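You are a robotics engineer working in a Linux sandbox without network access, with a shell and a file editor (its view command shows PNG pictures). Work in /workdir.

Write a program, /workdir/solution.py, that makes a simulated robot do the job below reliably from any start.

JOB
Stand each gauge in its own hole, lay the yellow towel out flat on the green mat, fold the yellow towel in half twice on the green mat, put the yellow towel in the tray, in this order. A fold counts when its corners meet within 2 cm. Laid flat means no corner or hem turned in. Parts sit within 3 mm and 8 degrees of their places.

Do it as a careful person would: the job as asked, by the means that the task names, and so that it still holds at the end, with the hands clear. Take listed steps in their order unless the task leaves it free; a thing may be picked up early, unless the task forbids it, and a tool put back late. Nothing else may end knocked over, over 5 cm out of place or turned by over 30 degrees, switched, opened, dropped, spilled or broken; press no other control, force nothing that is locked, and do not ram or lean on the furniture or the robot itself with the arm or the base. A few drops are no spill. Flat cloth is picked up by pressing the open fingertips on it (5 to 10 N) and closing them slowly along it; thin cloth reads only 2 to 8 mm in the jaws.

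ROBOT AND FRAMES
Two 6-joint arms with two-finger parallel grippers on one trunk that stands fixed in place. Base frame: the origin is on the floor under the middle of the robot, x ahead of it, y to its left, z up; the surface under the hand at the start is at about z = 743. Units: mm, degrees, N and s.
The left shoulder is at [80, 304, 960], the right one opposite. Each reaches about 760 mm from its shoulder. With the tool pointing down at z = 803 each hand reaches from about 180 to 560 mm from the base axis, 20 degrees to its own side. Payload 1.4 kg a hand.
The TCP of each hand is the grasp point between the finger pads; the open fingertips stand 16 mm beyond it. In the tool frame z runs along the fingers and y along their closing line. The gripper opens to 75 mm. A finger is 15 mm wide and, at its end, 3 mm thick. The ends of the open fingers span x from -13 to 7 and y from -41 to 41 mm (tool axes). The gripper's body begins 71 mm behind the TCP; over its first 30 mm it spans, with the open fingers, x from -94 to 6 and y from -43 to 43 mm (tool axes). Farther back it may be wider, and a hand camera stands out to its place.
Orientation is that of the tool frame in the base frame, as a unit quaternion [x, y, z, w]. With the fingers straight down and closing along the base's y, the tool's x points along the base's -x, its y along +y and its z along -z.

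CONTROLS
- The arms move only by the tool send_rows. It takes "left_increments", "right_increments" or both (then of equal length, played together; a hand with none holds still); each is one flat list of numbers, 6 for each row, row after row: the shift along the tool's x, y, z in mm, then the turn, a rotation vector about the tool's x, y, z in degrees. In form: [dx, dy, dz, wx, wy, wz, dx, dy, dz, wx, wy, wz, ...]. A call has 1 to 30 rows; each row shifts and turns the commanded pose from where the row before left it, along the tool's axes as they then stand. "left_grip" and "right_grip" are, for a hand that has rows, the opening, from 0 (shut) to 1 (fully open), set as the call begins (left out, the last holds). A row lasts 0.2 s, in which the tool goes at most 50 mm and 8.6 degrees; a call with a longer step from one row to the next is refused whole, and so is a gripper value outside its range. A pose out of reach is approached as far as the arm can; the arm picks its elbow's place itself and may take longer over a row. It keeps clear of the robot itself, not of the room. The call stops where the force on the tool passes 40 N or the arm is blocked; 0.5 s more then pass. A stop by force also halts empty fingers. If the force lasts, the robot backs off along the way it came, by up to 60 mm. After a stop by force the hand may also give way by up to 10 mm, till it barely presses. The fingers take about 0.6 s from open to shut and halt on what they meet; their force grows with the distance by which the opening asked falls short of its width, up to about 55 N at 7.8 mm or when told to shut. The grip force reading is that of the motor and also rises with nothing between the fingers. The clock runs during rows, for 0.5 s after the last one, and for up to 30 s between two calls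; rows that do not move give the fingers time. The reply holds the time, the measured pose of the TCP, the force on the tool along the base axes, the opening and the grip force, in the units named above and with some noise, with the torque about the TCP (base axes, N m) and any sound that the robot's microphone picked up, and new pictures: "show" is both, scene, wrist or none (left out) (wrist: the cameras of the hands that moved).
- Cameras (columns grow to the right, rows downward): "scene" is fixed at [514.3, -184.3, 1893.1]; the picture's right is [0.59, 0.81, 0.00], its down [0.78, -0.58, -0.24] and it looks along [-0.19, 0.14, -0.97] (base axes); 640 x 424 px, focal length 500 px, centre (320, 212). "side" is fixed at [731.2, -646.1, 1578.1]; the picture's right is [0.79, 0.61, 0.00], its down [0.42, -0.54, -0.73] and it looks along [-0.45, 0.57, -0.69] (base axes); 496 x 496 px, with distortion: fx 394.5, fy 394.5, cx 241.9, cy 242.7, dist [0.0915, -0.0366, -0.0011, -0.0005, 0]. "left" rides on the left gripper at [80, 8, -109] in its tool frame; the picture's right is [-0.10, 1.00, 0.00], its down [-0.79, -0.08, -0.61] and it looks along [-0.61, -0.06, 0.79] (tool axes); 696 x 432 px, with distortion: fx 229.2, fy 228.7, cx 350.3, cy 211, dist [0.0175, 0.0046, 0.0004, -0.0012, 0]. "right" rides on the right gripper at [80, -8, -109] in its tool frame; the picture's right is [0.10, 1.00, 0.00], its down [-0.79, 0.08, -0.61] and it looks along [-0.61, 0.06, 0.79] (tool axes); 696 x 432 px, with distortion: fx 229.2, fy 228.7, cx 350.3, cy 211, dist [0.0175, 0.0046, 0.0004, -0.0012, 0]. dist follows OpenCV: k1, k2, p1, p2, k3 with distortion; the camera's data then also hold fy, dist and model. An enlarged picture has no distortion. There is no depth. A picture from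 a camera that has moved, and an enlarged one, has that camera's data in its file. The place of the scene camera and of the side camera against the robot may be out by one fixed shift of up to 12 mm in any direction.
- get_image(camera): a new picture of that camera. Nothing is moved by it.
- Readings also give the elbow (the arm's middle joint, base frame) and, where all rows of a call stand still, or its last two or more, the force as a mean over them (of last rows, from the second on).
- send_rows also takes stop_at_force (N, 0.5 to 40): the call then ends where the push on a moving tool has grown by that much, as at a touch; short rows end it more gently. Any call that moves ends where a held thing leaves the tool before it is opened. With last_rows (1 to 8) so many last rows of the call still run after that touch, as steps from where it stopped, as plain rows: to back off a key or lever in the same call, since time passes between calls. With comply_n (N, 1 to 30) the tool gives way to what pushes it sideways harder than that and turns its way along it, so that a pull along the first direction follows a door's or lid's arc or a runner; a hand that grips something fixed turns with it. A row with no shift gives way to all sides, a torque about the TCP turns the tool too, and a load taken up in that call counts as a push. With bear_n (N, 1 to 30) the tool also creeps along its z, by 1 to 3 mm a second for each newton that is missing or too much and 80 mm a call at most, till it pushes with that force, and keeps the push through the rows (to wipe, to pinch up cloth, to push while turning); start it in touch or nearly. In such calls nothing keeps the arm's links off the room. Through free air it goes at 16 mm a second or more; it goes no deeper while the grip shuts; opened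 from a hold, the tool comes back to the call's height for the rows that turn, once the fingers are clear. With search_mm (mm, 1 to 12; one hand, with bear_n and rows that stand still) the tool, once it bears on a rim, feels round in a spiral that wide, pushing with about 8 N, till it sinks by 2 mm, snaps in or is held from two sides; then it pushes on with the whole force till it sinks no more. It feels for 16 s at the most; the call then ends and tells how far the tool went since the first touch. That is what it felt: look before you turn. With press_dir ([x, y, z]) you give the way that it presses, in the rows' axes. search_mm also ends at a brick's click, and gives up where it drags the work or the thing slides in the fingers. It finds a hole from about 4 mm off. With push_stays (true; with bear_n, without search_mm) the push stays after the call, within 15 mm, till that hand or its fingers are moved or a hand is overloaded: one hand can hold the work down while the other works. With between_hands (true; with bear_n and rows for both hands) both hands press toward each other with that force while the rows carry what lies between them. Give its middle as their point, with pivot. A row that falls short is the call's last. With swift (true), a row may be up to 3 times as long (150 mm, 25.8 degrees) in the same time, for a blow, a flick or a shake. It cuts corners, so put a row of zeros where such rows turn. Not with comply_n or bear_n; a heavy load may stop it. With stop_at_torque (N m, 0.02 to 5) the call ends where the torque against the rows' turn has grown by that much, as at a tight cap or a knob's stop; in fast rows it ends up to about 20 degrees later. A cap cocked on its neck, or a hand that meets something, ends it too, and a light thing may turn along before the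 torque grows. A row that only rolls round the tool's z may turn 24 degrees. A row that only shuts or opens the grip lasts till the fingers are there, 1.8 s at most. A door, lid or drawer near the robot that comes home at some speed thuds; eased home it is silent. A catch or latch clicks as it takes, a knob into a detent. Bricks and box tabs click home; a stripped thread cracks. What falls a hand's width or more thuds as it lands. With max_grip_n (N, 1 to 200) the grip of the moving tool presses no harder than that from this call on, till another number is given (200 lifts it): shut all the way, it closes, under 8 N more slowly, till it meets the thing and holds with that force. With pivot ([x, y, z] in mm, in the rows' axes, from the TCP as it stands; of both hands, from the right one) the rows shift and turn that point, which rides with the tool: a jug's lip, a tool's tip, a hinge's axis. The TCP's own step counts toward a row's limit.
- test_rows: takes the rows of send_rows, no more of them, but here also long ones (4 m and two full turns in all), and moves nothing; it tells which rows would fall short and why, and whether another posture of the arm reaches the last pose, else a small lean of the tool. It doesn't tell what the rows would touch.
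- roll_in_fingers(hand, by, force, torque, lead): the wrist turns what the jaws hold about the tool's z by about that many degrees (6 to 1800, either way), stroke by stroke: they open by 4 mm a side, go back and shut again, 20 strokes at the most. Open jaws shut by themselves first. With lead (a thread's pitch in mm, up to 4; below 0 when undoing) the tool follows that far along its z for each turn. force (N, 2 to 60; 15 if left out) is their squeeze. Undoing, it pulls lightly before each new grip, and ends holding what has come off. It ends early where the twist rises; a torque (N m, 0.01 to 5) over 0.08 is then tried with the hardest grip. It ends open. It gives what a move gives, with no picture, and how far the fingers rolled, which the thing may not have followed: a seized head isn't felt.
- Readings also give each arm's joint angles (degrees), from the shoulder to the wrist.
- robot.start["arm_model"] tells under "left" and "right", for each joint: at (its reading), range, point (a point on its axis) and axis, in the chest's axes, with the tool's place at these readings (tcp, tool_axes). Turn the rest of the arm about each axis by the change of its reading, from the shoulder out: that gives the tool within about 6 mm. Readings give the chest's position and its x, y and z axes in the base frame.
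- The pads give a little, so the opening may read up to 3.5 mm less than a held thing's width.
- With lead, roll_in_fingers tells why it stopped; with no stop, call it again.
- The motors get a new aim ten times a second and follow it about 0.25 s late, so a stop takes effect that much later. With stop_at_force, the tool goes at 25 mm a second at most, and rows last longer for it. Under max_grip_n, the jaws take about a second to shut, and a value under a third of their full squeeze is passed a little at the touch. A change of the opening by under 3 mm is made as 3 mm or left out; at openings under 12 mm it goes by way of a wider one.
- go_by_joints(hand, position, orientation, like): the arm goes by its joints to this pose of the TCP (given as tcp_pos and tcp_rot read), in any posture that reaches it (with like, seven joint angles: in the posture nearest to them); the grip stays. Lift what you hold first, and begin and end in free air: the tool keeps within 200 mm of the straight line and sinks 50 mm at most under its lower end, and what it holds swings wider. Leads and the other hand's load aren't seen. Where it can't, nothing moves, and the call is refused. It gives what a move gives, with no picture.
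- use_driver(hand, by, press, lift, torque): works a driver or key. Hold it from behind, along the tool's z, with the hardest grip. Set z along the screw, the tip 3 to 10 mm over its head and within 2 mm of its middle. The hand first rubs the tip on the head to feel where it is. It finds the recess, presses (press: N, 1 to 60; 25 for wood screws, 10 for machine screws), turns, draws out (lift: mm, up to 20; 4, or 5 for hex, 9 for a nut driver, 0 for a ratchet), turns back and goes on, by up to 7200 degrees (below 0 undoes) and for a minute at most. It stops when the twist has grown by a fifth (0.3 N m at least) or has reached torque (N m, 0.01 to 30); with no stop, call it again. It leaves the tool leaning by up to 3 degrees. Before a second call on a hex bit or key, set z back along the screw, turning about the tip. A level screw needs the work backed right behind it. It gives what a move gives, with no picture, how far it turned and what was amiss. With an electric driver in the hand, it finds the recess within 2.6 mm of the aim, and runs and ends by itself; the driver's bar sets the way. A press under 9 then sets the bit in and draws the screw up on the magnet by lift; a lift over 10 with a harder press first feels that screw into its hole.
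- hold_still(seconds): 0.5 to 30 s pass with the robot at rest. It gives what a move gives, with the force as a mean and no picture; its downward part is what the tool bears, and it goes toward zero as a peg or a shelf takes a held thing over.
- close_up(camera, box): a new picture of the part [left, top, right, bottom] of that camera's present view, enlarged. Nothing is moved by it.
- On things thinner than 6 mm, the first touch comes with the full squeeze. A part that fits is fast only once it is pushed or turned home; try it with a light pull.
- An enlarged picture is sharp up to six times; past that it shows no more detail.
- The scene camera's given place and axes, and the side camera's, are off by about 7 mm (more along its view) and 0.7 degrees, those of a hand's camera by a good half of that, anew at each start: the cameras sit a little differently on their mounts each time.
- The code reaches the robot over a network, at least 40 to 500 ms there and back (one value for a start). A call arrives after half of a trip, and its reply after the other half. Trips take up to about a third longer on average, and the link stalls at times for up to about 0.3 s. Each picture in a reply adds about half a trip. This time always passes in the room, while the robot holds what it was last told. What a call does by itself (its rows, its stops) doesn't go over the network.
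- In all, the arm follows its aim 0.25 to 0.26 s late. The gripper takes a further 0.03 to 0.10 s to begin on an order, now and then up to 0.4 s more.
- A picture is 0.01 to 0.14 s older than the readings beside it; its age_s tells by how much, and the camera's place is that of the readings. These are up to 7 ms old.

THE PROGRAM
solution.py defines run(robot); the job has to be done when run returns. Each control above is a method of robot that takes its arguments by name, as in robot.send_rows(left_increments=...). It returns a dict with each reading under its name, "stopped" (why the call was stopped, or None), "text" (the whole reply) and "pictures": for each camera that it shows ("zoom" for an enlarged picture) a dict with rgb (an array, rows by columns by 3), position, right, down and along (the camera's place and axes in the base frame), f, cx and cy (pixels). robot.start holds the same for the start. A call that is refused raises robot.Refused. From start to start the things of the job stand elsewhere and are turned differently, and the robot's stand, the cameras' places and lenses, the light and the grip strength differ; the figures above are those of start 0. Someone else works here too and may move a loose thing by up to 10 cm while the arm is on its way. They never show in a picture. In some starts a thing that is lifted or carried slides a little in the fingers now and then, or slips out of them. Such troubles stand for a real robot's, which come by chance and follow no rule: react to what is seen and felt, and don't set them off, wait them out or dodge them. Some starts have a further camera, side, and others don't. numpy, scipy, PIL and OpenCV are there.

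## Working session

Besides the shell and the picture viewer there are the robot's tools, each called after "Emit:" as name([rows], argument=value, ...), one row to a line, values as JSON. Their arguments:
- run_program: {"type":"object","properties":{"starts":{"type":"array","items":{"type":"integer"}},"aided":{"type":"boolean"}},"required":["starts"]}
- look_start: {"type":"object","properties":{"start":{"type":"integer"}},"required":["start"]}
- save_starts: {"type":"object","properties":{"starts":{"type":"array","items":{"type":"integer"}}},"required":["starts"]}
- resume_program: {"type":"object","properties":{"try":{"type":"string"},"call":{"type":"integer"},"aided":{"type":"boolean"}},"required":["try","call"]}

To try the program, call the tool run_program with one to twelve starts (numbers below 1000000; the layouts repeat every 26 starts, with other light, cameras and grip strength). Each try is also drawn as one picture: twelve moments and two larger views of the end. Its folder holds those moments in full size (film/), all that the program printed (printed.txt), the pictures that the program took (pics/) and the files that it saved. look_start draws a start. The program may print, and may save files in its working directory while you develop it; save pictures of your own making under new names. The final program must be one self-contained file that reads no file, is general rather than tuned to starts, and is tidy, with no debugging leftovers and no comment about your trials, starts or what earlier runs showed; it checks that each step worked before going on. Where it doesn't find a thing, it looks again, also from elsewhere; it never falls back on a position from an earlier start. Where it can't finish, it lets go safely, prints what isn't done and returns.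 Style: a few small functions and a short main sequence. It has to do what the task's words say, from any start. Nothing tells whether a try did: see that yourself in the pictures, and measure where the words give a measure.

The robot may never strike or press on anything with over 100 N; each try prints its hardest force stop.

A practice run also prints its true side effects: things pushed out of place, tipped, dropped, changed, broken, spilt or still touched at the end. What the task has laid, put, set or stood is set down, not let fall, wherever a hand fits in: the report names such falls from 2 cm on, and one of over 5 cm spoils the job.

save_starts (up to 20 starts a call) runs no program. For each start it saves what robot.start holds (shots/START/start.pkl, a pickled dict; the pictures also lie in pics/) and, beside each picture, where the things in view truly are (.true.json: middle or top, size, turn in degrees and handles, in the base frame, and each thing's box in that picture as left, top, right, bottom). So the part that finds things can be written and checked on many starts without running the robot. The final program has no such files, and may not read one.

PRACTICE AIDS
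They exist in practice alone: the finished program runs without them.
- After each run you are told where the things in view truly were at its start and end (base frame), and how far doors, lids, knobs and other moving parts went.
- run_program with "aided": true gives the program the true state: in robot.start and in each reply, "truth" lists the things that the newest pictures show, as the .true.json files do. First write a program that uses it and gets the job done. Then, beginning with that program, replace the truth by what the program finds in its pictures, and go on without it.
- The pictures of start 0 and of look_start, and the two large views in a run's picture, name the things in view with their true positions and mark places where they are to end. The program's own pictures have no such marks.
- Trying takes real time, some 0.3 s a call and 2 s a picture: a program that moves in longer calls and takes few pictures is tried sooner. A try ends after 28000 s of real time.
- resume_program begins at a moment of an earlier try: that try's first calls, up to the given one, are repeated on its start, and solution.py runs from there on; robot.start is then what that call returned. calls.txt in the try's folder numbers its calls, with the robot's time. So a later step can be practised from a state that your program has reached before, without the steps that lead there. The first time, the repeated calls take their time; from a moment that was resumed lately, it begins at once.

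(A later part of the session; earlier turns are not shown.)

```bash
cd /workdir && cat src/e_gauges.py
```

```text
# ---------------------------------------------------------------- finding the block and the gauges

class Bench:
    """What is known of the block and the gauges: the pose of the block's top, and of each gauge's foot."""

    def __init__(self):
        self.block, self.gauges, self.taken = None, {}, None

    def hole(self, size, depth=0.0):
        return apply(self.block, np.r_[HOLES[size], -depth])

    def seated(self, size):
        return dist(self.gauges[size][:3, 3], self.hole(size, HOLE_DEPTH)) < 5

    def others(self, size):
        return [(other, G) for other, G in self.gauges.items() if other != size]

    def things(self, but=None):
        """What is in the hand's way."""
        things = [(flat(0, 0, 0), (2000, 2000), 0, TABLE_Z - 5), (self.block, BLOCK_HALF, 0, BLOCK_TOP), BEAM[:2] + (10, 892)]
        for size, G in self.others(but):
            for z, radius in ((0, size / 2), (STEEL_HEIGHT, size / 2), (GAUGE_HEIGHT, HANDLE_RADIUS)):
                p = apply(G, z * UP)
                things.append((flat(p[0], p[1], 0), (0, 0), radius, p[2] + radius * np.hypot(*G[2, :2])))
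        return things

    def handles(self, but=None):
        return [handle_body(G) for _, G in self.others(but)]


def upright(G):
    return G[2, 2] > 0.99


def spread(G, reach, step):
    return [shifted(G, (x, y, 0)) for x in range(-reach, reach + 1, step) for y in range(-reach, reach + 1, step)]


def at_height(view, G, z):
    """The gauge moved along the line of sight till its foot is at this height."""
    sight = apply(G, GRIP_HEIGHT * UP) - view.eye
    return shifted(G, sight * (z - G[2, 3]) / sight[2])


def ground(rig, p):
    return MAT_Z if np.abs(p[:2] - rig.mat[:2]).max() < MAT_HALF else TABLE_Z


def over_bench(rig, view, mask, z=TABLE_Z + 45):
    """The parts of a mask that lie over the table to the left of the mat's middle, each with its place."""
    for part in blobs(mask, 20):
        p = view.on_level(np.argwhere(part).mean(0)[::-1], z)[0]
        if abs(p[0] - rig.mat[0]) < MAT_HALF + 80 and 50 < p[1] - rig.mat[1] < 750:
            yield part, p


def find_block(rig, view):
    for _, p in list(over_bench(rig, view, ndimage.binary_opening(Colours(view.rgb).oak)))[:3]:
        zoom = rig.look("left", column(p, 125, BLOCK_TOP, BLOCK_TOP))
        block, share = search_block(zoom, p, 70, range(0, 360, 4), finger_bodies(rig.left))
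        KEEP('block', zoom, block); OUT('block', share, block[:3, 3], heading(block[:, 0]), TRUE_BLOCK(block))  #D
        if share > 0.55:
            return block


def on_its_support(rig, view, G, size, bench):
    """Where on the line of sight the gauge can stand: in a hole, on the block or beside it."""
    sight = unit(apply(G, GRIP_HEIGHT * UP) - view.eye)
    for hole in sorted(HOLES, key=lambda hole: hole != size):
        foot = bench.hole(hole, HOLE_DEPTH)
        if np.linalg.norm(np.cross(foot + GRIP_HEIGHT * UP - view.eye, sight)) < (4.5 if hole == size else 2.5):
            return frame(foot)
    beside = at_height(view, G, TABLE_Z)[:3, 3]
    on_block = (np.abs(apply(inv(bench.block), beside)[:2]) < BLOCK_HALF).all()
    return frame(at_height(view, G, BLOCK_TOP if on_block else ground(rig, beside))[:3, 3])


def find_gauges(rig, view, bench):
    """Looks closely at each red thing that is not known yet, and reads its number. Gives the places of the rest."""
    red, rest = Colours(view.rgb).red & ~covered(view, bench.handles()), []
    while any(over_bench(rig, view, red)):
        part, p = next(over_bench(rig, view, red))
        zoom = rig.look("left", column(p, 30, TABLE_Z + 10, TABLE_Z + 85))
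        G, share = fit_gauge(zoom, spread(flat(p[0], p[1], 0, TABLE_Z), 24, 3), (5, 5, 6, 0.3, 0.3),
                             bench.handles() + finger_bodies(rig.left), 0.4)
        scores = read_number(zoom, G)
        size, handle = list(HOLES)[scores.argmax()], covered(view, [handle_body(G)])
        KEEP('gauge', size, zoom, G)  #D
        OUT('gauge', size, share, scores.max(), G[:3, 3], TRUE_GAUGE(size, on_its_support(rig, zoom, G, size, bench)))  #D
        if share > 0.4 and scores.max() > 0.76 and size not in bench.gauges and (handle & part).any():
            bench.gauges[size] = on_its_support(rig, zoom, G, size, bench)
            red &= ~ndimage.binary_dilation(handle)
        else:
            rest.append(view.on_level(np.argwhere(part).mean(0)[::-1], TABLE_Z + 15)[0])
            red &= ~part
    return rest


def gauge_along(middle, axis):
    """The pose of a gauge, from the middle of its handle and the way its top points."""
    side = unit(np.cross(axis, UP))
    return frame(middle - 44 * axis, np.c_[np.cross(side, axis), side, axis])


def middle_from(views, poses, weights):
    """The middle of a handle from several views, each of which is least sure along its line of sight."""
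    middles = [apply(G, 44 * UP) for G in poses]
    sights = [unit(middle - view.eye) for view, middle in zip(views, middles)]
    sure = [weight * (np.eye(3) - 0.93 * np.outer(sight, sight)) for weight, sight in zip(weights, sights)]
    return np.linalg.solve(sum(sure), sum(A @ middle for A, middle in zip(sure, middles)))


def find_fallen(rig, bench, p):
    """The pose of a gauge that lies or leans near p, from two close views; None if there is no such gauge."""
    arm, views, fits = rig.left, [], []
    for side in (1, -1):
        over = p[:2] + np.array([0, side * 45]) @ rot(z=-arm.bearing(p))[:2, :2]
        over = arm.base[:2] + unit(over - arm.base[:2]) * np.clip(dist(over, arm.base[:2]) - 10, 230, 520)
        rig.swing({arm: arm.upright(np.r_[over, 900], arm.bearing(p))}, grips={arm: 75})
        view = rig.look("left", column(p, 65, TABLE_Z, BLOCK_TOP + 20))
        parts = blobs(Colours(view.rgb).red & ~covered(view, bench.handles()), 200)
        if not parts:
            return None
        middle = view.on_level(np.argwhere(parts[0]).mean(0)[::-1], p[2])[0]
        guesses = [[gauge_along(middle, np.r_[toward(a + b), 0]) for b in range(0, 60, 10)] for a in range(0, 360, 60)]
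        views.append(view)
        fits.append(max((fit_gauge(view, some, (4, 4, 4, 10, 10), bench.handles()) for some in guesses), key=lambda fit: fit[1]))
    for _ in range(2):
        poses = [G for G, _ in fits]
        G = gauge_along(middle_from(views, poses, (1, 1)), unit(sum(G[:3, 2] for G in poses)))
        fits = [fit_gauge(view, [G], (2, 2, 2, 2, 2), bench.handles()) for view in views]
    for view in views: KEEP('fallen', view, G)  #D
    OUT('fallen', np.array([f[1] for f in fits]), apply(G, 31 * UP), G[:3, 2], [(t['centre'], t['tilt'], t['yaw']) for n, t in NOW['truth'].items() if t.get('tilt', 0) > 5])  #D
    if min(share for _, share in fits) < 0.45 or upright(G):
        return None
    return gauge_along(apply(G, 44 * UP), unit(G[:3, 2] * [1, 1, 0.3])) if abs(G[2, 2]) < 0.35 else G


def survey(rig):
    """Looks over the bench from one place after another till the block and all the gauges are found."""
    bench, arm, odd = Bench(), rig.left, []
    near, middle = rig.mat[0] - MAT_HALF, rig.mat[1] + 430
    for k, (x, y, z, yaw, tilt) in enumerate(((80, 0, 1010, 0, 0), (190, 0, 1000, 0, 20), (130, -130, 980, 35, 15),
                                              (130, 100, 980, -30, 15), (250, -20, 960, 0, 35), (50, -60, 960, 20, 0))):
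        rig.swing({arm: arm.upright((near + x, middle + y, z), yaw, tilt)}, grips={arm: 75})
        view = rig.look("left")
        KEEP('survey', view)  #D
        if bench.block is None:
            bench.block = find_block(rig, view)
        if bench.block is not None:
            odd = find_gauges(rig, view, bench) + odd
        while k >= 2 and odd and len(bench.gauges) < len(HOLES):
            p = odd.pop()
            odd = [other for other in odd if dist(other, p) > 25]
            G = find_fallen(rig, bench, p)
            if G is not None:
                missing = [size for size in HOLES if size not in bench.gauges]
                bench.gauges[min(missing, key=lambda size: abs(TABLE_Z + size / 2 - G[2, 3]))] = G
        if len(bench.gauges) == len(HOLES):
            break
    if bench.block is None:
        raise Failed("the block was not found")
    return bench


# ---------------------------------------------------------------- planning the hand's poses

GAUGE_ROUNDS = 14
SIGHT = np.array([(80 * t, 8 * t, -109 * t, 8) for t in np.arange(0.2, 0.9, 0.1)])
TIP_CORNERS = np.array([(x, y, 16) for x in (-13, 7) for y in (-18, 18)])


def above(arm, T, z):
    """The pose over T at this height, drawn back as far as the arm's reach demands."""
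    back = -np.r_[toward(arm.bearing(T[:3, 3])), 0]
    poses = [shifted(T, (z - T[2, 3]) * UP + by * back) for by in range(0, 30, 4)]
    return max(poses, key=lambda T: min(arm.margin(T), 8))


def off_table(T):
    """The pose drawn back along the fingers till their tips are clear of the table."""
    return T @ frame(max(MAT_Z - 1 - apply(T, TIP_CORNERS)[:, 2].min(), 0) / T[2, 2] * UP)


def room(arm, T, things):
    """How easily the hand gets to this pose and up from it: 10 at best, and below 0 it doesn't."""
    spare = min(arm.margin(T, shifted(T, 35 * UP)) - 1, 10)
    if spare < 0:
        return spare - 15
    return min(spare, 2 * clearance(T, things) - 8, max(clearance(T, things[1:], SIGHT), 0) + 5)


def best_of(arm, poses, things, also=lambda T: T):
    """The easiest of these poses for the hand, with its worth."""
    worths = [min(room(arm, T, things), room(arm, also(T), things)) - np.abs(arm.joints(T)[4:]).sum() / 80 for T in poses]
    return max(worths), poses[int(np.argmax(worths))]


def grips_on(G, tilt):
    """The ways to hold a gauge by its handle at this angle to it."""
    poses = [G @ tool(GRIP_HEIGHT * UP, yaw, tilt) for yaw in range(0, 360, 10)]
    return [off_table(T) for T in poses if T[2, 2] < -0.3 and dist(off_table(T)[:3, 3], T[:3, 3]) < 13.5]


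def leaning(T, way):
    """Where the hand is while the gauge that it would seat from T leans on the hole's rim."""
    foot = T[:3, 3] - GRIP_HEIGHT * UP
    return frame(foot + HOLE_DEPTH * UP, rot(*(9 * way * T[:3, 1]))) @ frame(-foot) @ T


def plan_seating(arm, bench, size):
    """Poses of one tilt for taking a standing gauge and for seating it, and which way it is to lean at the rim.

    Gives None if the gauge had better be moved to a free place first."""
    things, options = bench.things(but=size), []
    for tilt in (0, 10, 20, 30, 35, 40, 45, 50, 55, 58):
        taking, take = best_of(arm, grips_on(bench.gauges[size], tilt), things)
        for way in (1, -1):
            seats = grips_on(frame(bench.hole(size, HOLE_DEPTH)), tilt)
            seating, seat = best_of(arm, seats, things, lambda T: leaning(T, way))
            less = abs(tilt - 30) / 12 + 3 * (way < 0)
            options.append((min(taking, seating) - less, seating - less, take, seat, way))
    best = max(options, key=lambda option: option[0])
    OUT('worth', best[0], max(option[1] for option in options), 'tilt', np.degrees(np.arccos(-best[2][2, 2])), best[4])  #D
    return best[2:] if best[0] > min(max(option[1] for option in options) - 4, 0) else None


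def free_places(rig, bench, size):
    """For a near, a middling and a far reach, the place on the table that is clearest of everything."""
    for reach in (340, 420, 500):
        places = [np.r_[rig.left.base[:2] + reach * toward(a), 0] for a in range(-50, 41, 4)]
        places = [p for p in places if 150 < p[1] - rig.mat[1] < 520 and abs(p[1] - rig.mat[1] - MAT_HALF) > 30
                  and p[0] > rig.mat[0] - MAT_HALF + 50]
        gaps = [clearance(frame(p + 750 * UP), bench.things(but=size)[1:], np.zeros((1, 4))) for p in places]
        if places and (max(gaps) > 45 or reach == 420):
            p = places[int(np.argmax(gaps))]
            yield p + ground(rig, p) * UP


def plan_aside(rig, bench, size, held, places):
    """Where to set a held gauge down: upright if the grip allows, else lying with its top toward the robot."""
    arm, things = rig.left, bench.things(but=size)
    worth, T = best_of(arm, [flat(*p[:2], yaw, p[2]) @ inv(held) for p in places for yaw in range(0, 360, 15)], things)
    if worth > 0:
        return worth, T
    tops = [(p, arm.bearing(p) + 180 + turn) for p in places[:2] for turn in (-55, -30, 0, 30, 55)]
    lying = [flat(*p[:2], yaw, p[2] + size / 2) @ twist([0, 0, 0, 0, 90, 0]) for p, yaw in tops]
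    poses = [G @ flat(0, 0, roll) @ inv(held) for G in lying for roll in range(0, 360, 10)]
    other, U = best_of(arm, [U for U in poses if U[2, 2] < -0.5] + [T], things)
    return (worth, T) if other < worth + 3 else (min(other, 0) - 1, U)


def plan_righting(rig, bench, size):
    """The pose for taking a gauge so that it can be set down in the best way; None if there is no room for it."""
    G, places, options = bench.gauges[size], list(free_places(rig, bench, size)), []
    for tilt in (0, 20, 35, 45, 52, 60, 75, 90, 110, -35, -45, -52, -60, -75, -90, -110):
        if grips_on(G, tilt):
            worth, T = best_of(rig.left, grips_on(G, tilt), bench.things(but=size))
            options.append((min(worth, plan_aside(rig, bench, size, inv(T) @ G, places)[0]) if worth > -3 else worth, T))
    OUT('righting', np.array([o[0] for o in options]))  #D
    worth, T = max(options, key=first)
    return T if worth > -12 else None


# ---------------------------------------------------------------- moving the gauges

def take_gauge(rig, bench, size, T):
    """Takes the gauge by its handle and lifts it."""
    arm, G, others = rig.left, bench.gauges[size], bench.handles(but=size)
    grip, sway, arm.command = inv(G) @ T, (0.3, 0.3) if upright(G) else (2, 2), None
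    rig.swing({arm: above(arm, T, max(T[2, 3] + 75, 865))}, grips={arm: 42 if upright(G) else 32})
    over = rig.look("left", column(apply(G, 40 * UP), 40, G[2, 3], apply(G, GAUGE_HEIGHT * UP)[2]))
    seen, share = fit_gauge(over, spread(G, 15, 3), (6, 6, 4, *sway), others)
    G = shifted(G, apply(seen, 44 * UP) - apply(G, 44 * UP))
    KEEP('over', size, over, seen); OUT('over', share, TRUE_GAUGE(size, G))  #D
    if share < 0.45:
        raise Failed(f"gauge {size} is no longer where it was seen")
    for speed in (100, 40, 40, 40):
        rig.move({arm: [off_table(G @ grip)]}, speed)
        view = rig.look("left", apply(G, column((0, 0), 20, 15, 72)))
        guesses = [near for z in (-3, 0, 3) for near in spread(shifted(G, z * UP), 6, 3)]
        found, share = fit_gauge(view, guesses, (5, 5, 5, *sway), others + finger_bodies(arm))
        if share > 0.5:
            G = shifted(G, middle_from((over, view), (seen, found), (0.05, 1)) - apply(G, 44 * UP))
        KEEP('around', size, view, found); OUT(' around', share, TRUE_GAUGE(size, G), 'mono', TRUE_GAUGE(size, found)[4:-7], 'off', off_table(G @ grip)[:3, 3] - arm.at)  #D
        if dist(off_table(G @ grip)[:3, 3], arm.at) < 3:
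            break
    held = inv(arm.pose) @ G
    held[1, 3] -= apply(held, GRIP_HEIGHT * UP)[1]
    rig.grip({arm: 0}, 1, max_grip_n=200)
    OUT(' width', arm.width)  #D
    if not 11 < arm.width < 17:
        raise Failed(f"the fingers missed gauge {size}")
    bench.taken, arm.held, arm.load = size, held, 0.1 + size ** 2 / 720
    rig.move({arm: [above(arm, arm.pose, 885)]}, 150, rest=0)


def let_go(rig):
    """Opens the fingers and draws the hand up."""
    arm = rig.left
    rig.grip({arm: 32}, 1)
    arm.held, arm.load = None, 0.0
    rig.move({arm: [above(arm, arm.pose, max(arm.at[2] + 30, 875))]}, 150, rest=0)


def see_held(arm, view, hiding):
    """Corrects the pose of the gauge in the hand, which may have slid or turned about the pads."""
    G, hiding = arm.pose @ arm.held, hiding + finger_bodies(arm)
    found, share = fit_gauge(view, [G], (0.7, 0.7, 1.5, 0.2, 0.2), hiding)
    if share < 0.6:
        slides = [arm.pose @ twist([x, 0, z, 0, turn, 0]) @ arm.held for x in (-6, 0, 6) for z in (-6, 0, 6)
                  for turn in range(-15, 16, 5)]
        again, better = fit_gauge(view, slides, (2, 2, 2, 3, 3), hiding)
        OUT('  slid?', share, better, (inv(arm.pose) @ again - arm.held)[:3, 3], rotvec(again[:3, :3] @ G[:3, :3].T))  #D
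        found, share = (again, better) if better > share + 0.15 else (found, share)
    if share > 0.55:
        arm.held = inv(arm.pose) @ found
    return share


def set_aside(rig, bench, size):
    arm = rig.left
    rig.move({arm: [above(arm, arm.pose, max(arm.at[2], 900))]}, 100)
    see_held(arm, rig.look("left", apply(arm.pose @ arm.held, column((0, 0), 25, 10, 72))), [])
    _, T = plan_aside(rig, bench, size, arm.held, list(free_places(rig, bench, size)))
    rig.swing({arm: above(arm, T, 900)})
    rig.move({arm: [shifted(T, 12 * UP)]}, 100)
    arm.load = -1.0
    rig.move({arm: [shifted(T, -5 * UP)]}, 15, pressing=True)
    OUT('aside', arm.at - T[:3, 3], (T @ arm.held)[:3, 2], tg(size) and (tg(size)['centre'], tg(size)['tilt']))  #D
    let_go(rig)


def push_clear(rig, bench, size):
    """With the shut fingertips, pushes a gauge that the hand can't take to where there is more room."""
    arm, G, things, options = rig.left, bench.gauges[size], bench.things(but=size), []
    body = np.vstack([apply(G, circle(size / 2, z)) for z in (0, STEEL_HEIGHT)] + [apply(G, circle(HANDLE_RADIUS, 62))])
    middle = apply(G, 15 * UP)
    for turn in range(0, 360, 45):
        way = level(toward(heading(G[:, 2]) + turn), 0)
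        start = level((middle + (((body - middle) @ way).min() - 16) * way)[:2], ground(rig, middle) + 6)
        poses = [tip_pose(start, yaw, tilt) for yaw in range(0, 360, 30) for tilt in (0, 20, 40)]
        worth, T = best_of(arm, poses, things, lambda T: shifted(T, 80 * way))
        end = middle + 64 * way
        gap = clearance(frame(end), things[1:], np.array([(0, 0, 0, 20)]))
        reach = min(abs(dist(end[:2], arm.base[:2]) - 400), 200)
        options.append((min(worth, 0) + min(gap, 40) / 3 - reach / 20 - abs(toward(turn)[1]) * 3, T, way))
    worth, T, way = max(options, key=first)
    OUT('PUSH', size, np.array([o[0] for o in options]), way, middle)  #D
    if worth < -20:
        raise Failed(f"gauge {size} is out of reach")
    rig.swing({arm: above(arm, T, 870)}, grips={arm: 0})
    rig.move({arm: [T]}, 80)
    rig.move({arm: [shifted(T, 80 * way)]}, 30, pressing=True)
    rig.move({arm: [shifted(T, 72 * way), above(arm, shifted(T, 72 * way), 870)]}, 80, rest=0)


def see_gauge_and_hole(rig, bench, size, search=False):
    """Places the block and the gauge in the hand from one picture. Tells whether the block was made out."""
    arm = rig.left
    view = rig.look("left", np.vstack([column(bench.hole(size), 55, BLOCK_TOP, BLOCK_TOP),
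                                       apply(arm.pose @ arm.held, circle(12, 70))]))
    was = arm.held  #D
    see_held(arm, view, [])
    hiding = finger_bodies(arm) + [steel_body(G, other) for other, G in bench.others(size) + [(size, arm.pose @ arm.held)]
                                   if abs(G[2, 3] - BLOCK_TOP + HOLE_DEPTH) > 6 or other == size]
    block, share = (search_block(view, bench.block[:2, 3], 14, [heading(bench.block[:, 0])], hiding) if search
                    else fit_block(view, bench.block, hiding))
    KEEP('both', size, view, block, arm.pose @ arm.held); OUT('  both', share, TRUE_BOTH(size, block, arm.pose @ arm.held, rig.left), 'moved', (inv(was) @ arm.held)[:3, 3])  #D
    if share > 0.5:
        for other, G in bench.others(size):
            if bench.seated(other):
                bench.gauges[other] = block @ inv(bench.block) @ G
        bench.block = block
    return share > 0.5


def seat_gauge(rig, bench, size, yaw, way):
    """Sets the gauge's leading edge into its hole, feels it forward and stands it up. Tells whether it went in."""
    arm, ahead, weight = rig.left, way * np.r_[toward(yaw), 0], rig.left.load
    lean = 0.6 * np.degrees(np.arccos(size / (size + 1)))
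    start, end = (-6 * ahead, 4 * ahead) if way > 0 else (-2 * ahead, 11 * ahead)

    def hand(offset, lean):
        axis = unit(bench.block[:3, 2] + np.tan(np.radians(lean)) * ahead)
        side = unit(np.cross(axis, ahead))
        G = frame(bench.hole(size) + offset, np.c_[np.cross(side, axis), side, axis])
        return G @ flat(0, 0, 90 * way - heading(arm.held[1])) @ inv(arm.held)

    rig.move({arm: [hand(20 * UP - 12 * way * ahead, lean)]}, 100)
    see_gauge_and_hole(rig, bench, size)
    for k in range(4):
        T, foot = hand(start, lean), arm.held[:3, 3]
        hover = shifted(T, 4 * UP - 6 * unit(apply(T, foot) - apply(T, arm.mount[:3, 3])))
        off = apply(hover, foot) - apply(arm.pose, foot)
        if k and abs(off @ np.cross(UP, ahead)) < 1.5 and np.linalg.norm(off) < 4.5:
            break
        rig.move({arm: [hover]}, 40)
        see_gauge_and_hole(rig, bench, size)
    rig.move({arm: [hand(start, lean), hand(start - 5 * UP, lean)]}, 15, pressing=True, rest=0)
    rig.move({arm: [hand(end - 10 * UP, lean)]}, 5, wiggle=1.0, pressing=True, rest=0)
    arm.load = -1.5
    rig.move({arm: [hand(end / 3 - 14 * UP, lean / 3), hand(-22 * UP, 0)]}, 15, wiggle=1.0, pressing=True)
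    arm.load = weight
    seen = see_gauge_and_hole(rig, bench, size)
    depth = (bench.hole(size) - apply(arm.pose, arm.held[:3, 3]))[2]
    OUT('RESULT', size, 'depth', depth, 'true', TRUE_DEPTH(size), 'looks', k)  #D
    return depth > (11 if seen else 15)


def move_gauge(rig, bench, size, plan):
    """Brings one gauge into its hole."""
    arm = rig.left
    OUT('GAUGE', size)  #D
    take, seat, way = plan
    take_gauge(rig, bench, size, take)
    back = 4 * max(np.degrees(np.arccos(-seat[2, 2])) - 45, 0) * level(-unit(seat[:2, 2]), 0)
    for _ in range(3):
        rig.swing({arm: above(arm, shifted(seat, back), 876)})
        if not see_gauge_and_hole(rig, bench, size, search=True):
            raise Failed("the block is no longer where it was seen")
        if seat_gauge(rig, bench, size, heading(seat[:, 1]) - 90, way):
            bench.gauges[size] = frame(bench.hole(size, HOLE_DEPTH))
            return let_go(rig)
        rig.move({arm: [above(arm, arm.pose, arm.at[2] + 25)]}, 50, rest=0)
    raise Failed(f"gauge {size} would not go into its hole")


def draw_block_nearer(rig, bench):
    """While the farthest hole is beyond easy reach, hooks the shut fingers into the middle hole and pulls a little."""
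    arm, origin = rig.left, bench.block[:3, 3]
    for _ in range(3):
        far = max((bench.hole(size, HOLE_DEPTH) for size in HOLES), key=lambda p: dist(p[:2], arm.base[:2]))
        left = 43 - dist(origin, bench.block[:3, 3])
        if left < 6 or arm.margin(leaning(tool(far + GRIP_HEIGHT * UP, arm.bearing(far), 58), 1)) > 6:
            break
        back = -np.r_[toward(arm.bearing(far)), 0]
        T = arm.upright(bench.hole(36, -2) + 8 * back, arm.bearing(far), 35)
        rig.swing({arm: above(arm, T, 860)}, grips={arm: 0})
        rig.move({arm: [shifted(T, 20 * UP)]}, 100)
        arm.load = -4.0
        pull = min(left + 9, 44)
        rig.move({arm: [T, shifted(T, pull * back)]}, 30, pressing=True)
        arm.load = 0.0
        rig.move({arm: [shifted(T, (pull - 4) * back + z * UP) for z in (25, 90)]}, 60, rest=0)
        bench = survey(rig)
        OUT('DRAWN', origin - bench.block[:3, 3])  #D
    return bench


def move_gauges(rig, bench):
    """Seats the loose gauges, the farthest hole first. One that is askew or hard to take goes to a free place."""
    arm, loose = rig.left, [size for size in bench.gauges if not bench.seated(size)]
    askew = [size for size in loose if not upright(bench.gauges[size]) or bench.gauges[size][2, 3] > TABLE_Z + 6]
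    OUT('SURVEY', sorted(bench.gauges), 'loose', loose, 'askew', askew)  #D
    for size in askew[:1] or sorted(loose, key=lambda size: -dist(bench.hole(size)[:2], arm.base[:2])):
        plan = None if askew else plan_seating(arm, bench, size)
        if plan is None:
            take = plan_righting(rig, bench, size)
            if take is None:
                return push_clear(rig, bench, size)
            take_gauge(rig, bench, size, take)
            return set_aside(rig, bench, size)
        move_gauge(rig, bench, size, plan)


def free_hand(rig, bench):
    """After any trouble: sets down a gauge that is still held, and takes the hand up."""
    arm = rig.left
    if arm.held is not None and arm.width > 9:
        set_aside(rig, bench, bench.taken)
    elif arm.held is not None or arm.at[2] < 855:
        let_go(rig)


def stand_gauges(rig):
    """Works on the gauges till a new look over the bench shows each of them in its hole."""
    bench = None
    for _ in range(GAUGE_ROUNDS):
        with suppress(*TROUBLE):
          with TELL('GTROUBLE'):  #D
            free_hand(rig, bench)
            bench = survey(rig) if bench else draw_block_nearer(rig, survey(rig))
            if len(bench.gauges) == len(HOLES) and all(map(bench.seated, HOLES)):
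                rig.block = bench.block
                return
            move_gauges(rig, bench)
    free_hand(rig, bench)
    raise Failed("not all the gauges stand in their holes")
```

```bash
cd /workdir && grep -n "SHEET\|DONE\|TURN\|STRAIGHTEN\|FOLDED\|UNFOLD\|TROUBLE\|PAIR\|ONE" runs/127_start21/out.txt | cut -c1-220 | tail -40; echo; grep -n -B12 -A6 "TROUBLE" runs/127_start9/out.txt | cut -c1-220 | tail -60
```

```text
4:[24 29s] PAIR 3.58 ['c3:6', 'c1:13'] 1 corners wrong [1, 0]
9:[52 89s] PAIR 7.31 ['c3:6', 'c2:15'] -1 corners wrong [0, 1]
14:[74 140s] PAIR 4.29 ['c3:3', 'c2:15'] -1 corners wrong [0, 0]
20:[93 182s] PAIR 6.9 ['c2:15', 'c1:10'] -1 corners wrong [-1, 0]
26:[113 229s] TURN ['c3:4', 'c0:12'] ([0, 26, 0, 24], [3, 21, 9, 27])
32:[134 278s] TURN ['c2:14', 'c1:7'] ([24, 7, 5, 16], [15, 0, 0, 0])
38:[155 327s] STRAIGHTEN 0 (0,) 6 tilt 3 -2 c1:11 ([0, 27, 2, 1], [2, 16, 4, 11])
46:[168 352s] DONE FLAT
53:[188 404s] FOLDED (138.0, 396.0) [ -3.8  -1.5  -9.1 -13.1] 16
55:[188 404s] DONE fold 1
67:[206 440s] FOLDED (138.0, 198.0) [ 1.7  5.5  2.3 -2. ] 14
70:[206 440s] DONE fold 2
79:[224 474s] FOLDED (138.0, 198.0) [ 2.2  4.4 -4.8 -9.2] -2
84:[225 474s] DONE tray
86:[228 476s] UNFOLD [(1.0, 'c2:35')]
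89:[245 512s] PAIR 3.96 ['c3:12', 'c1:37'] -1 corners wrong [0, 0]
95:[268 557s] PAIR 1.38 ['c3:4', 'c1:21'] -1 corners wrong [0, 0]
100:[290 602s] PAIR 7.25 ['c3:17', 'c2:11'] 1 corners wrong [0, 0]
106:[310 649s] PAIR 5.85 ['c3:11', 'c0:14'] -1 corners wrong [0, 1]
114:[337 709s] TURN ['c2:12', 'c1:9'] ([33, 3, 3, 15], [0, 20, 0, 0])
120:[358 758s] STRAIGHTEN 1 (0,) 4 tilt 20 -2 c0:4 ([6, 16, 19, 7], [11, 4, 0, 12])
126:[368 782s] STRAIGHTEN 2 (0,) 3 tilt 25 -2 c3:7 ([3, 12, 7, 15], [1, 4, 0, 12])
132:[378 807s] STRAIGHTEN 3 (0,) 6 tilt 3 -2 c2:17 ([3, 7, 8, 3], [1, 4, 0, 0])
138:[388 826s] STRAIGHTEN 0 (0,) 6 tilt 3 -2 c1:10 ([3, 8, 9, 3], [1, 4, 0, 0])
146:[401 851s] TURN ['c3:12', 'c0:11'] ([3, 7, 9, 2], [1, 1, 0, 0])
152:[422 900s] TURN ['c2:10', 'c1:10'] ([4, 4, 5, 23], [0, 6, 2, 15])

101-[323 822s] DONE fold 1
102-[324 822s] tray scene 0.59 [ 423.4 -433. ] 0.0 err [3.4 2. ]
103-[324 822s] SCOOP seen 26.96 length 362.86
104-[324 822s]  easiest right [10] 6
105-[325 828s] astray right [-25.4  50.9  63.9  86.   38.1  44.6] [-0.2 -0.5  0.4 -3.1 -0.3 -0.3]
106-[329 837s]   glide [0.5 0.6 0. ] [0. 0. 0.] -1.9
107-[331 842s]  shut [23.5] [2.8]
108-[332 842s]  clamped max 380 [[0, 4, 0], [0, -4, 12], [-12, -374, 32], [-4, -371, 34]] [403  29] 2.8
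109-[332 842s]  easiest right [50, 15] 6
110-[334 847s]  corner [-7.4 14.3] 15.41 true [[-4, 0], [-4, -8]]
111-[334 847s]  easiest right [45, 15] 6
112-[336 854s]  laid max 30 [[0, 3, 0], [0, -3, 9], [0, 15, 21], [-5, 8, 30]] [415 -17] 2.8
113:[341 863s] TROUBLE Failed stopped in row 5 (right hand): the force on the tool passed its limit  [('see_towel', 1402), ('swing', 453), ('play', 412)]
114-[348 874s] TOWEL 0.26 0.27 [[418, -17, 744], [422, -23, 749], [427, -6, 746], [421, -6, 757]] [8, 17, 12, 17]
115-[348 874s] FOLDED (138.0, 198.0) [ 3.5  7.7  5.2 -4.2] 13
116-[348 874s]  truly max 18 [[-1, 3, 0], [1, -3, 5], [10, 11, 2], [4, 13, 13]] [420 -20] 
117-[348 874s]  apart 6.25 0.58
118-[348 874s] DONE fold 2
119-[349 874s] tray scene 0.68 [ 423.4 -435. ] 0.0 err [3.4 0. ]
```

```bash
cd /workdir && cat src/a_core.py | sed -n 1,467p
```

```text
"""Stands the gauges in their holes, lays the towel flat, folds it twice and puts it in the tray.

Lengths are in mm and angles in degrees. Poses are 4 x 4 matrices in the base frame."""

from contextlib import suppress
from itertools import permutations, product

import cv2
import numpy as np
from scipy import ndimage
from scipy.optimize import least_squares, linear_sum_assignment
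from scipy.spatial.transform import Rotation

TABLE_Z, MAT_Z, MAT_HALF = 740.0, 743.0, 260.0
UP = np.array([0.0, 0.0, 1.0])


class Failed(Exception):
    """A step could not be done."""


TROUBLE = (Failed, ValueError, IndexError, cv2.error)  # the last three come of pictures that make no sense


# ---------------------------------------------------------------- geometry

def rot(x=0.0, y=0.0, z=0.0):
    return cv2.Rodrigues(np.radians([x, y, z]).astype(float))[0]


def rotvec(R):
    """Rotation vector in degrees, exact for tiny turns too."""
    v = np.array([R[2, 1] - R[1, 2], R[0, 2] - R[2, 0], R[1, 0] - R[0, 1]]) / 2
    if np.trace(R) > 2.99:
        return np.degrees(v * (1 + v @ v / 6))
    return np.degrees(cv2.Rodrigues(R)[0].ravel())


def frame(p=(0, 0, 0), R=None):
    T = np.eye(4)
    T[:3, 3] = p
    T[:3, :3] = np.eye(3) if R is None else R
    return T


def twist(x):
    return frame(x[:3], rot(*x[3:6]))


def flat(x, y, yaw, z=0.0):
    return frame((x, y, z), rot(z=yaw))


def inv(T):
    return frame(-T[:3, :3].T @ T[:3, 3], T[:3, :3].T)


def apply(T, points):
    return np.asarray(points, float) @ T[:3, :3].T + T[:3, 3]


def shifted(T, by):
    return frame(T[:3, 3] + by, T[:3, :3])


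def blend(A, B, t):
    turn = rot(*(t * rotvec(A[:3, :3].T @ B[:3, :3])))
    return frame(A[:3, 3] + t * (B[:3, 3] - A[:3, 3]), A[:3, :3] @ turn)


def unit(v):
    return v / (np.linalg.norm(v, axis=-1, keepdims=True) + 1e-12)


def dist(a, b):
    return np.linalg.norm(np.subtract(a, b), axis=-1)


def heading(v):
    return np.degrees(np.arctan2(v[1], v[0]))


def toward(angle):
    return np.array([np.cos(np.radians(angle)), np.sin(np.radians(angle))])


def wrap(angle):
    return (angle + 180) % 360 - 180


def tool(p, yaw=0.0, tilt=0.0):
    """Tool pose with level jaws, the fingers leaning by tilt from straight down toward yaw."""
    return frame(p, rot(z=yaw) @ rot(y=-tilt) @ np.diag([-1.0, 1.0, -1.0]))


# ---------------------------------------------------------------- cameras

class View:
    """A picture with the pose of its camera."""

    def __init__(self, pic):
        self.rgb = pic["rgb"]
        u, _, vt = np.linalg.svd(np.array([pic["right"], pic["down"], pic["along"]]).T)
        self.pose = self.read = frame(pic["position"], u @ vt)
        self.f = pic["f"]
        self.K = np.array([[self.f, 0, pic["cx"]], [0, pic.get("fy", self.f), pic["cy"]], [0, 0, 1.0]])
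        self.dist = np.array(pic.get("dist", np.zeros(5)), float)

    @property
    def eye(self):
        return self.pose[:3, 3]

    def pixels(self, points, pose=None):
        p = apply(inv(self.pose if pose is None else pose), points)
        x, y = p[..., 0] / np.maximum(p[..., 2], 1), p[..., 1] / np.maximum(p[..., 2], 1)
        k1, k2, p1, p2, k3 = self.dist
        r = np.minimum(x * x + y * y, 6.0)
        g = 1 + r * (k1 + r * (k2 + r * k3))
        u, v = x * g + 2 * p1 * x * y + p2 * (r + 2 * x * x), y * g + p1 * (r + 2 * y * y) + 2 * p2 * x * y
        return np.stack([self.f * u + self.K[0, 2] - 0.5, self.K[1, 1] * v + self.K[1, 2] - 0.5], -1)

    def rays(self, pixels):
        """Unit rays in the camera's own axes."""
        n = cv2.undistortPoints(np.asarray(pixels, float).reshape(-1, 1, 2) + 0.5, self.K, self.dist).reshape(-1, 2)
        return unit(np.c_[n, np.ones(len(n))])

    def on_level(self, pixels, z):
        d = self.rays(pixels) @ self.pose[:3, :3].T
        return self.eye + d * ((z - self.eye[2]) / np.minimum(d[:, 2], -1e-3))[:, None]

    def shows(self, pixels, margin=0):
        size = np.array(self.rgb.shape[1::-1])
        return ((pixels >= margin) & (pixels <= size - 1 - margin)).all(-1)

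    def from_above(self, image, centre, half, z, step):
        """The image laid onto a level plane: columns along x, rows along y."""
        g = np.arange(-half, half, step)
        x, y = np.meshgrid(g + centre[0], g + centre[1])
        m = self.pixels(np.dstack([x, y, np.full_like(x, z)])).astype(np.float32)
        return cv2.remap(image, m[..., 0], m[..., 1], cv2.INTER_LINEAR)


def sample(image, pixels):
    return ndimage.map_coordinates(image, [pixels[..., 1], pixels[..., 0]], order=1, mode="nearest")


class Colours:
    """Masks of the things' colours in a picture."""

    def __init__(self, rgb, blur=0.8):
        r, g, b = cv2.GaussianBlur(rgb.astype(np.float32), (0, 0), blur).transpose(2, 0, 1)
        self.light = (r + g + b) / 3
        total = r + g + b + 15
        self.greenness, self.warmth = (g - (r + b) / 2) / total, (r - b) / total
        self.redness, self.yellowness = (r - g) / total, (g - b) / total
        self.green = (self.greenness > 0.04) & (self.redness < -0.04)
        self.red = (self.redness > 0.22) & (self.yellowness < 0.08)
        self.yellow = (self.yellowness > 0.15) & (self.redness > 0)
        self.oak = (self.warmth > 0.06) & (self.yellowness > 0.015) & (self.redness > 0) & ~self.red & ~self.yellow


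def blobs(mask, least):
    """The connected parts of a mask, the largest first."""
    _, labels, stats, _ = cv2.connectedComponentsWithStats(mask.astype(np.uint8))
    order = 1 + np.argsort(-stats[1:, cv2.CC_STAT_AREA])
    return [labels == i for i in order if stats[i, cv2.CC_STAT_AREA] >= least]


def outline(mask):
    contours, _ = cv2.findContours(mask.astype(np.uint8), cv2.RETR_EXTERNAL, cv2.CHAIN_APPROX_NONE)
    return max(contours, key=cv2.contourArea)[:, 0].astype(float)


def find_edges(field, pixels, normals, reach):
    """Where the field falls most steeply along each normal: the pixels, and by how much it falls."""
    s = np.arange(-reach - 1, reach + 1.01, 0.25)
    values = sample(field, pixels[:, None] + s[:, None] * normals[:, None])
    fall = values[:, :-8] - values[:, 8:]
    near = np.abs(np.arange(fall.shape[1]) - fall.argmax(1)[:, None]) < 7
    weight = np.clip(fall - 0.6 * fall.max(1, keepdims=True), 0, None) * near
    return pixels + normals * (weight @ s[4:-4] / (weight.sum(1) + 1e-9))[:, None], fall.max(1)


# ---------------------------------------------------------------- arms

SHOULDER_OUT, UPPER_ARM, FOREARM, WRIST_DROP, ELBOW_STRAIGHT = 20.0, 264.0, 252.3, 74.0, 13.76
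WRIST_IN_TOOL = np.array([-44.0, 0.0, -166.3])
JOINT_LOW = np.array([-140.0, -80.0, 29.0, -86.0, -86.0, -116.0])
JOINT_HIGH = np.array([140.0, 115.0, 170.0, 86.0, 86.0, 116.0])
PLAY = np.array([0.165, 0, 0, 0, 0, 0])  # degrees by which a joint trails its motor
SOFTNESS = np.array([0.72, 0.72, 0.72, 5.7, 5.7, 5.7])  # degrees for each N m
BEAM = (flat(50, 0, 0), (112, 432), 0, 885)
# Balls (x, y, z, radius) in the tool frame that cover the fingers, the gripper's body, the wrist and the camera.
HAND = np.array([(x, side * y, z, r) for side in (1, -1) for x, y, z, r in (
    (3, 14, 12, 5), (-9, 14, 12, 5), (-5, 16, -5, 11), (-10, 20, -35, 16), (-15, 30, -75, 22), (-65, 25, -90, 30))]
    + [(-44, 0, -130, 40), (-44, 0, -166, 45), (30, 4, -109, 10), (55, 6, -109, 8), (80, 8, -109, 17)], float)


def clearance(T, things, balls=HAND):
    """The least gap between the hand and the things, each an upright rounded box: (place, half size, radius, top)."""
    centres, gaps = apply(T, balls[:, :3]), []
    for place, half, radius, top in things:
        out = np.linalg.norm(np.maximum(np.abs(apply(inv(place), centres)[:, :2]) - half, 0), axis=1) - radius
        gaps.append(np.hypot(np.maximum(out, 0), np.maximum(centres[:, 2] - top, 0)))
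    return (np.array(gaps) - balls[:, 3]).min()


class Arm:
    """Kinematics of one arm. Its errors: six joint offsets, a shift of its base, and the seat of its camera."""

    def __init__(self, name, start):
        self.name = name
        self.side = 1 if name == "left" else -1
        points = np.add(start["arm_model"][name]["point"], start["chest position"])
        self.base = np.r_[points[0, :2], points[1, 2]]
        self.errors, self.command, self.load, self.sag = np.zeros(15), None, 0.0, np.zeros(6)
        self.held, self.shut, self.wrong_way = None, False, 0
        self.usual, self.lately, self.run, self.q = np.zeros((2, 6)), np.zeros((2, 6)), np.zeros(6), np.zeros(6)
        self.read(start)
        self.mount = inv(self.forward(self.motors)) @ View(start["pictures"][name]).read

    def read(self, reply):
        turn = Rotation.from_quat(reply[self.name + "_tcp_rot"]).as_matrix()
        self.follow(frame(reply[self.name + "_tcp_pos"], turn))
        self.width, self.angles = reply[self.name + "_width"], list(reply[self.name + "_joint angles"])

    def follow(self, T):
        """Takes in the tool's pose as the motors tell it."""
        self.motors = self.solve(T)
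        self.q = np.clip(self.q, self.motors - PLAY, self.motors + PLAY)

    def forward(self, q):
        a, b, c = np.radians([q[1], q[1] + q[2] - ELBOW_STRAIGHT, q[1] + q[2] + q[3] - 180])
        out = SHOULDER_OUT + UPPER_ARM * np.sin(a) + FOREARM * np.sin(b) - WRIST_DROP * np.sin(c)
        up = UPPER_ARM * np.cos(a) + FOREARM * np.cos(b) - WRIST_DROP * np.cos(c)
        R = rot(z=q[0]) @ rot(y=np.degrees(c)) @ rot(x=q[4]) @ rot(z=q[5]) @ np.diag([-1.0, 1.0, -1.0])
        return frame(self.base + np.r_[out * toward(q[0]), up] - R @ WRIST_IN_TOOL, R)

    def solve(self, T):
        wrist = apply(T, WRIST_IN_TOOL) - self.base
        M = rot(z=-heading(wrist)) @ T[:3, :3] @ np.diag([-1.0, 1.0, -1.0])
        pitch = np.arctan2(M[0, 2], M[2, 2])
        out = np.hypot(*wrist[:2]) - SHOULDER_OUT + WRIST_DROP * np.sin(pitch)
        up = wrist[2] + WRIST_DROP * np.cos(pitch)
        cosine = (out ** 2 + up ** 2 - UPPER_ARM ** 2 - FOREARM ** 2) / (2 * UPPER_ARM * FOREARM)
        bend = np.arccos(np.clip(cosine, -1, 1))
        lift = np.arctan2(out, up) - np.arctan2(FOREARM * np.sin(bend), UPPER_ARM + FOREARM * np.cos(bend))
        q = np.degrees([0, lift, bend, pitch - lift - bend, -np.arcsin(np.clip(M[1, 2], -1, 1)),
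                        np.arctan2(M[1, 0], M[1, 1])])
        return q + [heading(wrist), 0, ELBOW_STRAIGHT - 100 * max(cosine - 1, 0), 180 - ELBOW_STRAIGHT, 0, 0]

    def true_pose(self, q, errors):
        return shifted(self.forward(q + errors[:6]), errors[6:9])

    def true_camera(self, q, errors):
        return self.true_pose(q, errors) @ self.mount @ twist(errors[9:])

    @property
    def pose(self):
        return self.true_pose(self.q, self.errors)

    @property
    def at(self):
        return self.pose[:3, 3]

    def joints(self, T):
        return self.solve(shifted(T, -self.errors[6:9])) - self.errors[:6]

    def margin(self, *poses):
        """Degrees left to the nearest joint limit."""
        q = np.array([self.joints(T) for T in poses])
        return min((q - JOINT_LOW).min(), (JOINT_HIGH - q).min())

    def upright(self, p, yaw, least=0):
        """The pose at p with the least tilt that the arm takes with ease."""
        poses = [tool(p, yaw, tilt) for tilt in range(least, 95, 5)]
        return max(poses, key=lambda T: min(self.margin(T), 4))

    def bearing(self, p):
        return heading(np.subtract(p[:2], self.base[:2]))

    def lead(self, q, way):
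        """Degrees by which each joint's aim has to lie ahead of it to move it that way (1 or -1)."""
        out = dist(apply(self.forward(q), WRIST_IN_TOOL)[:2], self.base[:2]) / 500
        friction = np.array([0.42, 0.1 + 1.8 * out, 0.95, 1.25, 1.15, 0.8])
        return way * (friction + PLAY) - [0, 0.25, 0.2, 0.15, 0, 0] + np.where(way > 0, *(self.usual + self.lately))

    def aims(self, path):
        """Joint aims that make the joints follow the path in spite of their friction and the load."""
        aims, last, lead = [self.command], self.q, np.clip(self.command - self.sag - self.q, -4, 4)
        for q in np.clip(path, JOINT_LOW, JOINT_HIGH):
            way, share = np.where(q > last, 1, -1), np.minimum(np.abs(q - last) / 0.1, 1)
            self.lately = self.lately * np.exp(-np.abs(q - last) / 3)
            self.run = np.where(way * self.run > 0, self.run, self.run * (1 - share)) + q - last
            lead = lead + share * (self.lead(q, way) - lead)
            levers = np.degrees([self.forward(q + turn)[2, 3] - self.forward(q)[2, 3] for turn in np.eye(6)]) / 1000
            self.sag = SOFTNESS * levers * self.load
            aims.append(q + lead + self.sag)
            last = q
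        self.command, self.q = aims[-1], last - self.run
        return aims

    def learn(self, before):
        """After a free move, the joints that moved show how much lead they take."""
        way = np.where(self.run > 0, 1, -1)
        more = np.clip(self.command - self.sag - self.q - self.lead(self.q, way), -0.8, 0.8)
        sure = ((np.abs(self.q - before) > 0.15) | (more * way > 0)) & (np.abs(self.run) > 0.1)
        sure = np.array([way > 0, way < 0]) & sure
        self.lately = self.lately + sure * more
        lasting = 0.15 * sure * self.lately
        self.usual, self.lately = self.usual + lasting, self.lately - lasting


def steps_between(A, B, mm, degrees):
    return max(dist(A[:3, 3], B[:3, 3]) / mm, np.linalg.norm(rotvec(A[:3, :3].T @ B[:3, :3])) / degrees)


def eased(path):
    """The path from its second point on, slowing down at the end."""
    return path[1:-1] + [path[-1] + share * (path[-2] - path[-1]) for share in (0.4, 0.1, 0)]


def row(A, B):
    step = inv(A) @ B
    return [float(v) for v in np.r_[step[:3, 3], rotvec(step[:3, :3])]]


def openings(widths):
    return {arm.name + "_grip": float(np.clip(width / 75, 0, 1)) for arm, width in widths.items()}


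class Rig:
    """The robot: two arms, their cameras and the fixed cameras."""

    def __init__(self, robot):
        self.robot = robot
        self.left, self.right = self.arms = [Arm(name, robot.start) for name in ("left", "right")]
        self.plain = {name: View(pic) for name, pic in robot.start["pictures"].items()}
        self.fixed = {name: view.read for name, view in self.plain.items() if name in ("scene", "side")}
        self.mat, self.tray, self.block = None, None, None

    def ask(self, control, **arguments):
        try:
            return getattr(self.robot, control)(**arguments)
        except self.robot.Refused as refusal:
            DEBUG('refused', refusal)  #D
            raise Failed(f"{control} was refused: {refusal}") from None

    def call(self, control, **arguments):
        """Runs a control that moves the arms, and takes in their readings."""
        reply = self.ask(control, **arguments)
        for arm in self.arms:
            arm.read(reply)
            arm.shut = arguments.get(arm.name + "_grip", not arm.shut) == 0
        return reply

    def camera(self, name):
        arm = self.left if name == "left" else self.right
        return self.fixed[name] if name in self.fixed else arm.true_camera(arm.q, arm.errors)

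    def look(self, camera, around=None, margin=8):
        """A picture; with points given, enlarged to the part that shows them."""
        if around is None:
            view = View(self.ask("get_image", camera=camera)["pictures"][camera])
        else:
            pixels = self.plain[camera].pixels(around, self.camera(camera))
            size = np.array(self.plain[camera].rgb.shape[1::-1])
            middle = np.clip((pixels.min(0) + pixels.max(0)) / 2, 0, size)
            half = np.maximum((pixels.max(0) - pixels.min(0)) / 2 + margin, size / 12)
            box = np.r_[np.maximum(middle - half, 0), np.minimum(middle + half, size)]
            view = View(self.ask("close_up", camera=camera, box=[int(v) for v in box])["pictures"]["zoom"])
        for arm in self.arms:
            if arm.name == camera:
                arm.follow(view.read @ inv(arm.mount))
                view.q = arm.q
        view.pose = self.camera(camera)
        return view

    def take_command(self, arm):
        """Aims the arm at where it stands, so that the pose which the rows start from is known."""
        arm.q = np.clip(arm.q, arm.motors - PLAY, arm.motors + PLAY)
        T, arm.command = arm.forward(arm.q + arm.sag), arm.q + arm.sag
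        with suppress(Failed):
            self.call("go_by_joints", hand=arm.name, position=T[:3, 3].tolist(), like=arm.angles,
                      orientation=Rotation.from_matrix(T[:3, :3]).as_quat().tolist())

    def send(self, aims, rest, options):
        """Sends the arms' joint aims as rows, with so many still ones at the end."""
        rows = {arm: [] for arm in aims}
        for k in range(len(next(iter(aims.values()))) - 1):
            ends = {arm: (arm.forward(q[k]), arm.forward(q[k + 1])) for arm, q in aims.items()}
            n = 1 + int(max(steps_between(A, B, 49, 8.4) for A, B in ends.values()))
            for arm, (A, B) in ends.items():
                rows[arm] += [row(blend(A, B, i / n), blend(A, B, (i + 1) / n)) for i in range(n)]
        for arm in aims:
            rows[arm] += [[0.0] * 6] * rest
        for k in range(0, len(next(iter(rows.values()))), 30):
            part = {arm.name + "_increments": sum(r[k:k + 30], []) for arm, r in rows.items()}
            stopped = self.call("send_rows", **part, **options)["stopped"]
            if stopped:
                raise Failed(stopped)

    def play(self, paths, grips=None, rest=2, pressing=False, **options):
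        """Runs joint paths of equal length, one point a row, and checks that the arms got to their ends."""
        for arm in paths:
            if arm.command is None:
                self.take_command(arm)
        if rest:
            paths = {arm: eased([arm.q] + path) for arm, path in paths.items()}
        before = {arm: arm.q for arm in paths}
        try:
            self.send({arm: arm.aims(path) for arm, path in paths.items()}, rest, {**options, **openings(grips or {})})
            off = {arm: np.abs(arm.q - np.clip(path[-1], JOINT_LOW, JOINT_HIGH)).max() for arm, path in paths.items()}
            if max(off.values()) > 15:
                DEBUG('held back', off.values())  #D
                raise Failed("an arm was held back")
        except Failed:
            for arm in paths:
                arm.command = None
            raise
        for arm in paths if rest and not pressing else ():
            if off[arm] < 2.5:
                arm.learn(before[arm])
            else:
                OUT('astray', arm.name, paths[arm][-1], arm.q - paths[arm][-1])  #D
                arm.command = None

    def move(self, routes, speed=200.0, wiggle=0.0, **options):
        """Takes each hand straight from pose to pose of its route, all in step, swaying sideways by wiggle mm."""
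        paths, last = {arm: [] for arm in routes}, {arm: arm.pose for arm in routes}
        for k in range(len(next(iter(routes.values())))):
            n = 1 + int(max(steps_between(last[arm], r[k], speed / 5, speed / 28) for arm, r in routes.items()))
            for arm, route in routes.items():
                paths[arm] += [arm.joints(blend(last[arm], route[k], (i + 1) / n)) for i in range(n)]
                last[arm] = route[k]
        for arm, path in paths.items():
            for k, q in enumerate(path[:-1]):
                q[0] += (-1) ** (k // 2) * np.degrees(wiggle / dist(arm.at[:2], arm.base[:2]))
        self.play(paths, **options)

    def swing(self, goals, degrees=7.0, **options):
        """Takes the hands to their goals by turning each joint evenly, without dipping or nearing the robot's beam."""
        turns = {arm: arm.joints(T) - arm.q for arm, T in goals.items()}
        shares = np.linspace(0, 1, 2 + int(np.abs(list(turns.values())).max() / degrees))[1:]
        paths = {arm: [] for arm in goals}
        for arm, goal in goals.items():
            gap = min(30, clearance(arm.pose, [BEAM]), clearance(goal, [BEAM]))
            for t in shares:
                T = arm.true_pose(arm.q + t * turns[arm], arm.errors)
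                dip = (1 - t) * arm.at[2] + t * goal[2, 3] - T[2, 3]
                lifts = [shifted(T, (max(dip, 0) + lift) * UP) for lift in range(0, 100, 10)]
                paths[arm].append(arm.joints(next((T for T in lifts if clearance(T, [BEAM]) > gap - 1), lifts[-1])))
        self.play(paths, **options)

    def settle(self, goals, within=1.5, tries=3):
        """Takes out what is left of the hands' errors after a move."""
        for _ in range(tries):
            off = {arm: [T] for arm, T in goals.items() if steps_between(arm.pose, T, within, within * 0.7) > 1}
            if off:
                self.move(off, 60, rest=1)

    def grip(self, widths, rows=4, **options):
        """Sets the jaws while the hands stand still."""
        still = {arm.name + "_increments": [0.0] * 6 * rows for arm in widths}
        if self.call("send_rows", **still, **openings(widths), **options)["stopped"]:
            for arm in widths:
                arm.command, arm.load, arm.sag = None, 0.0, np.zeros(6)
```

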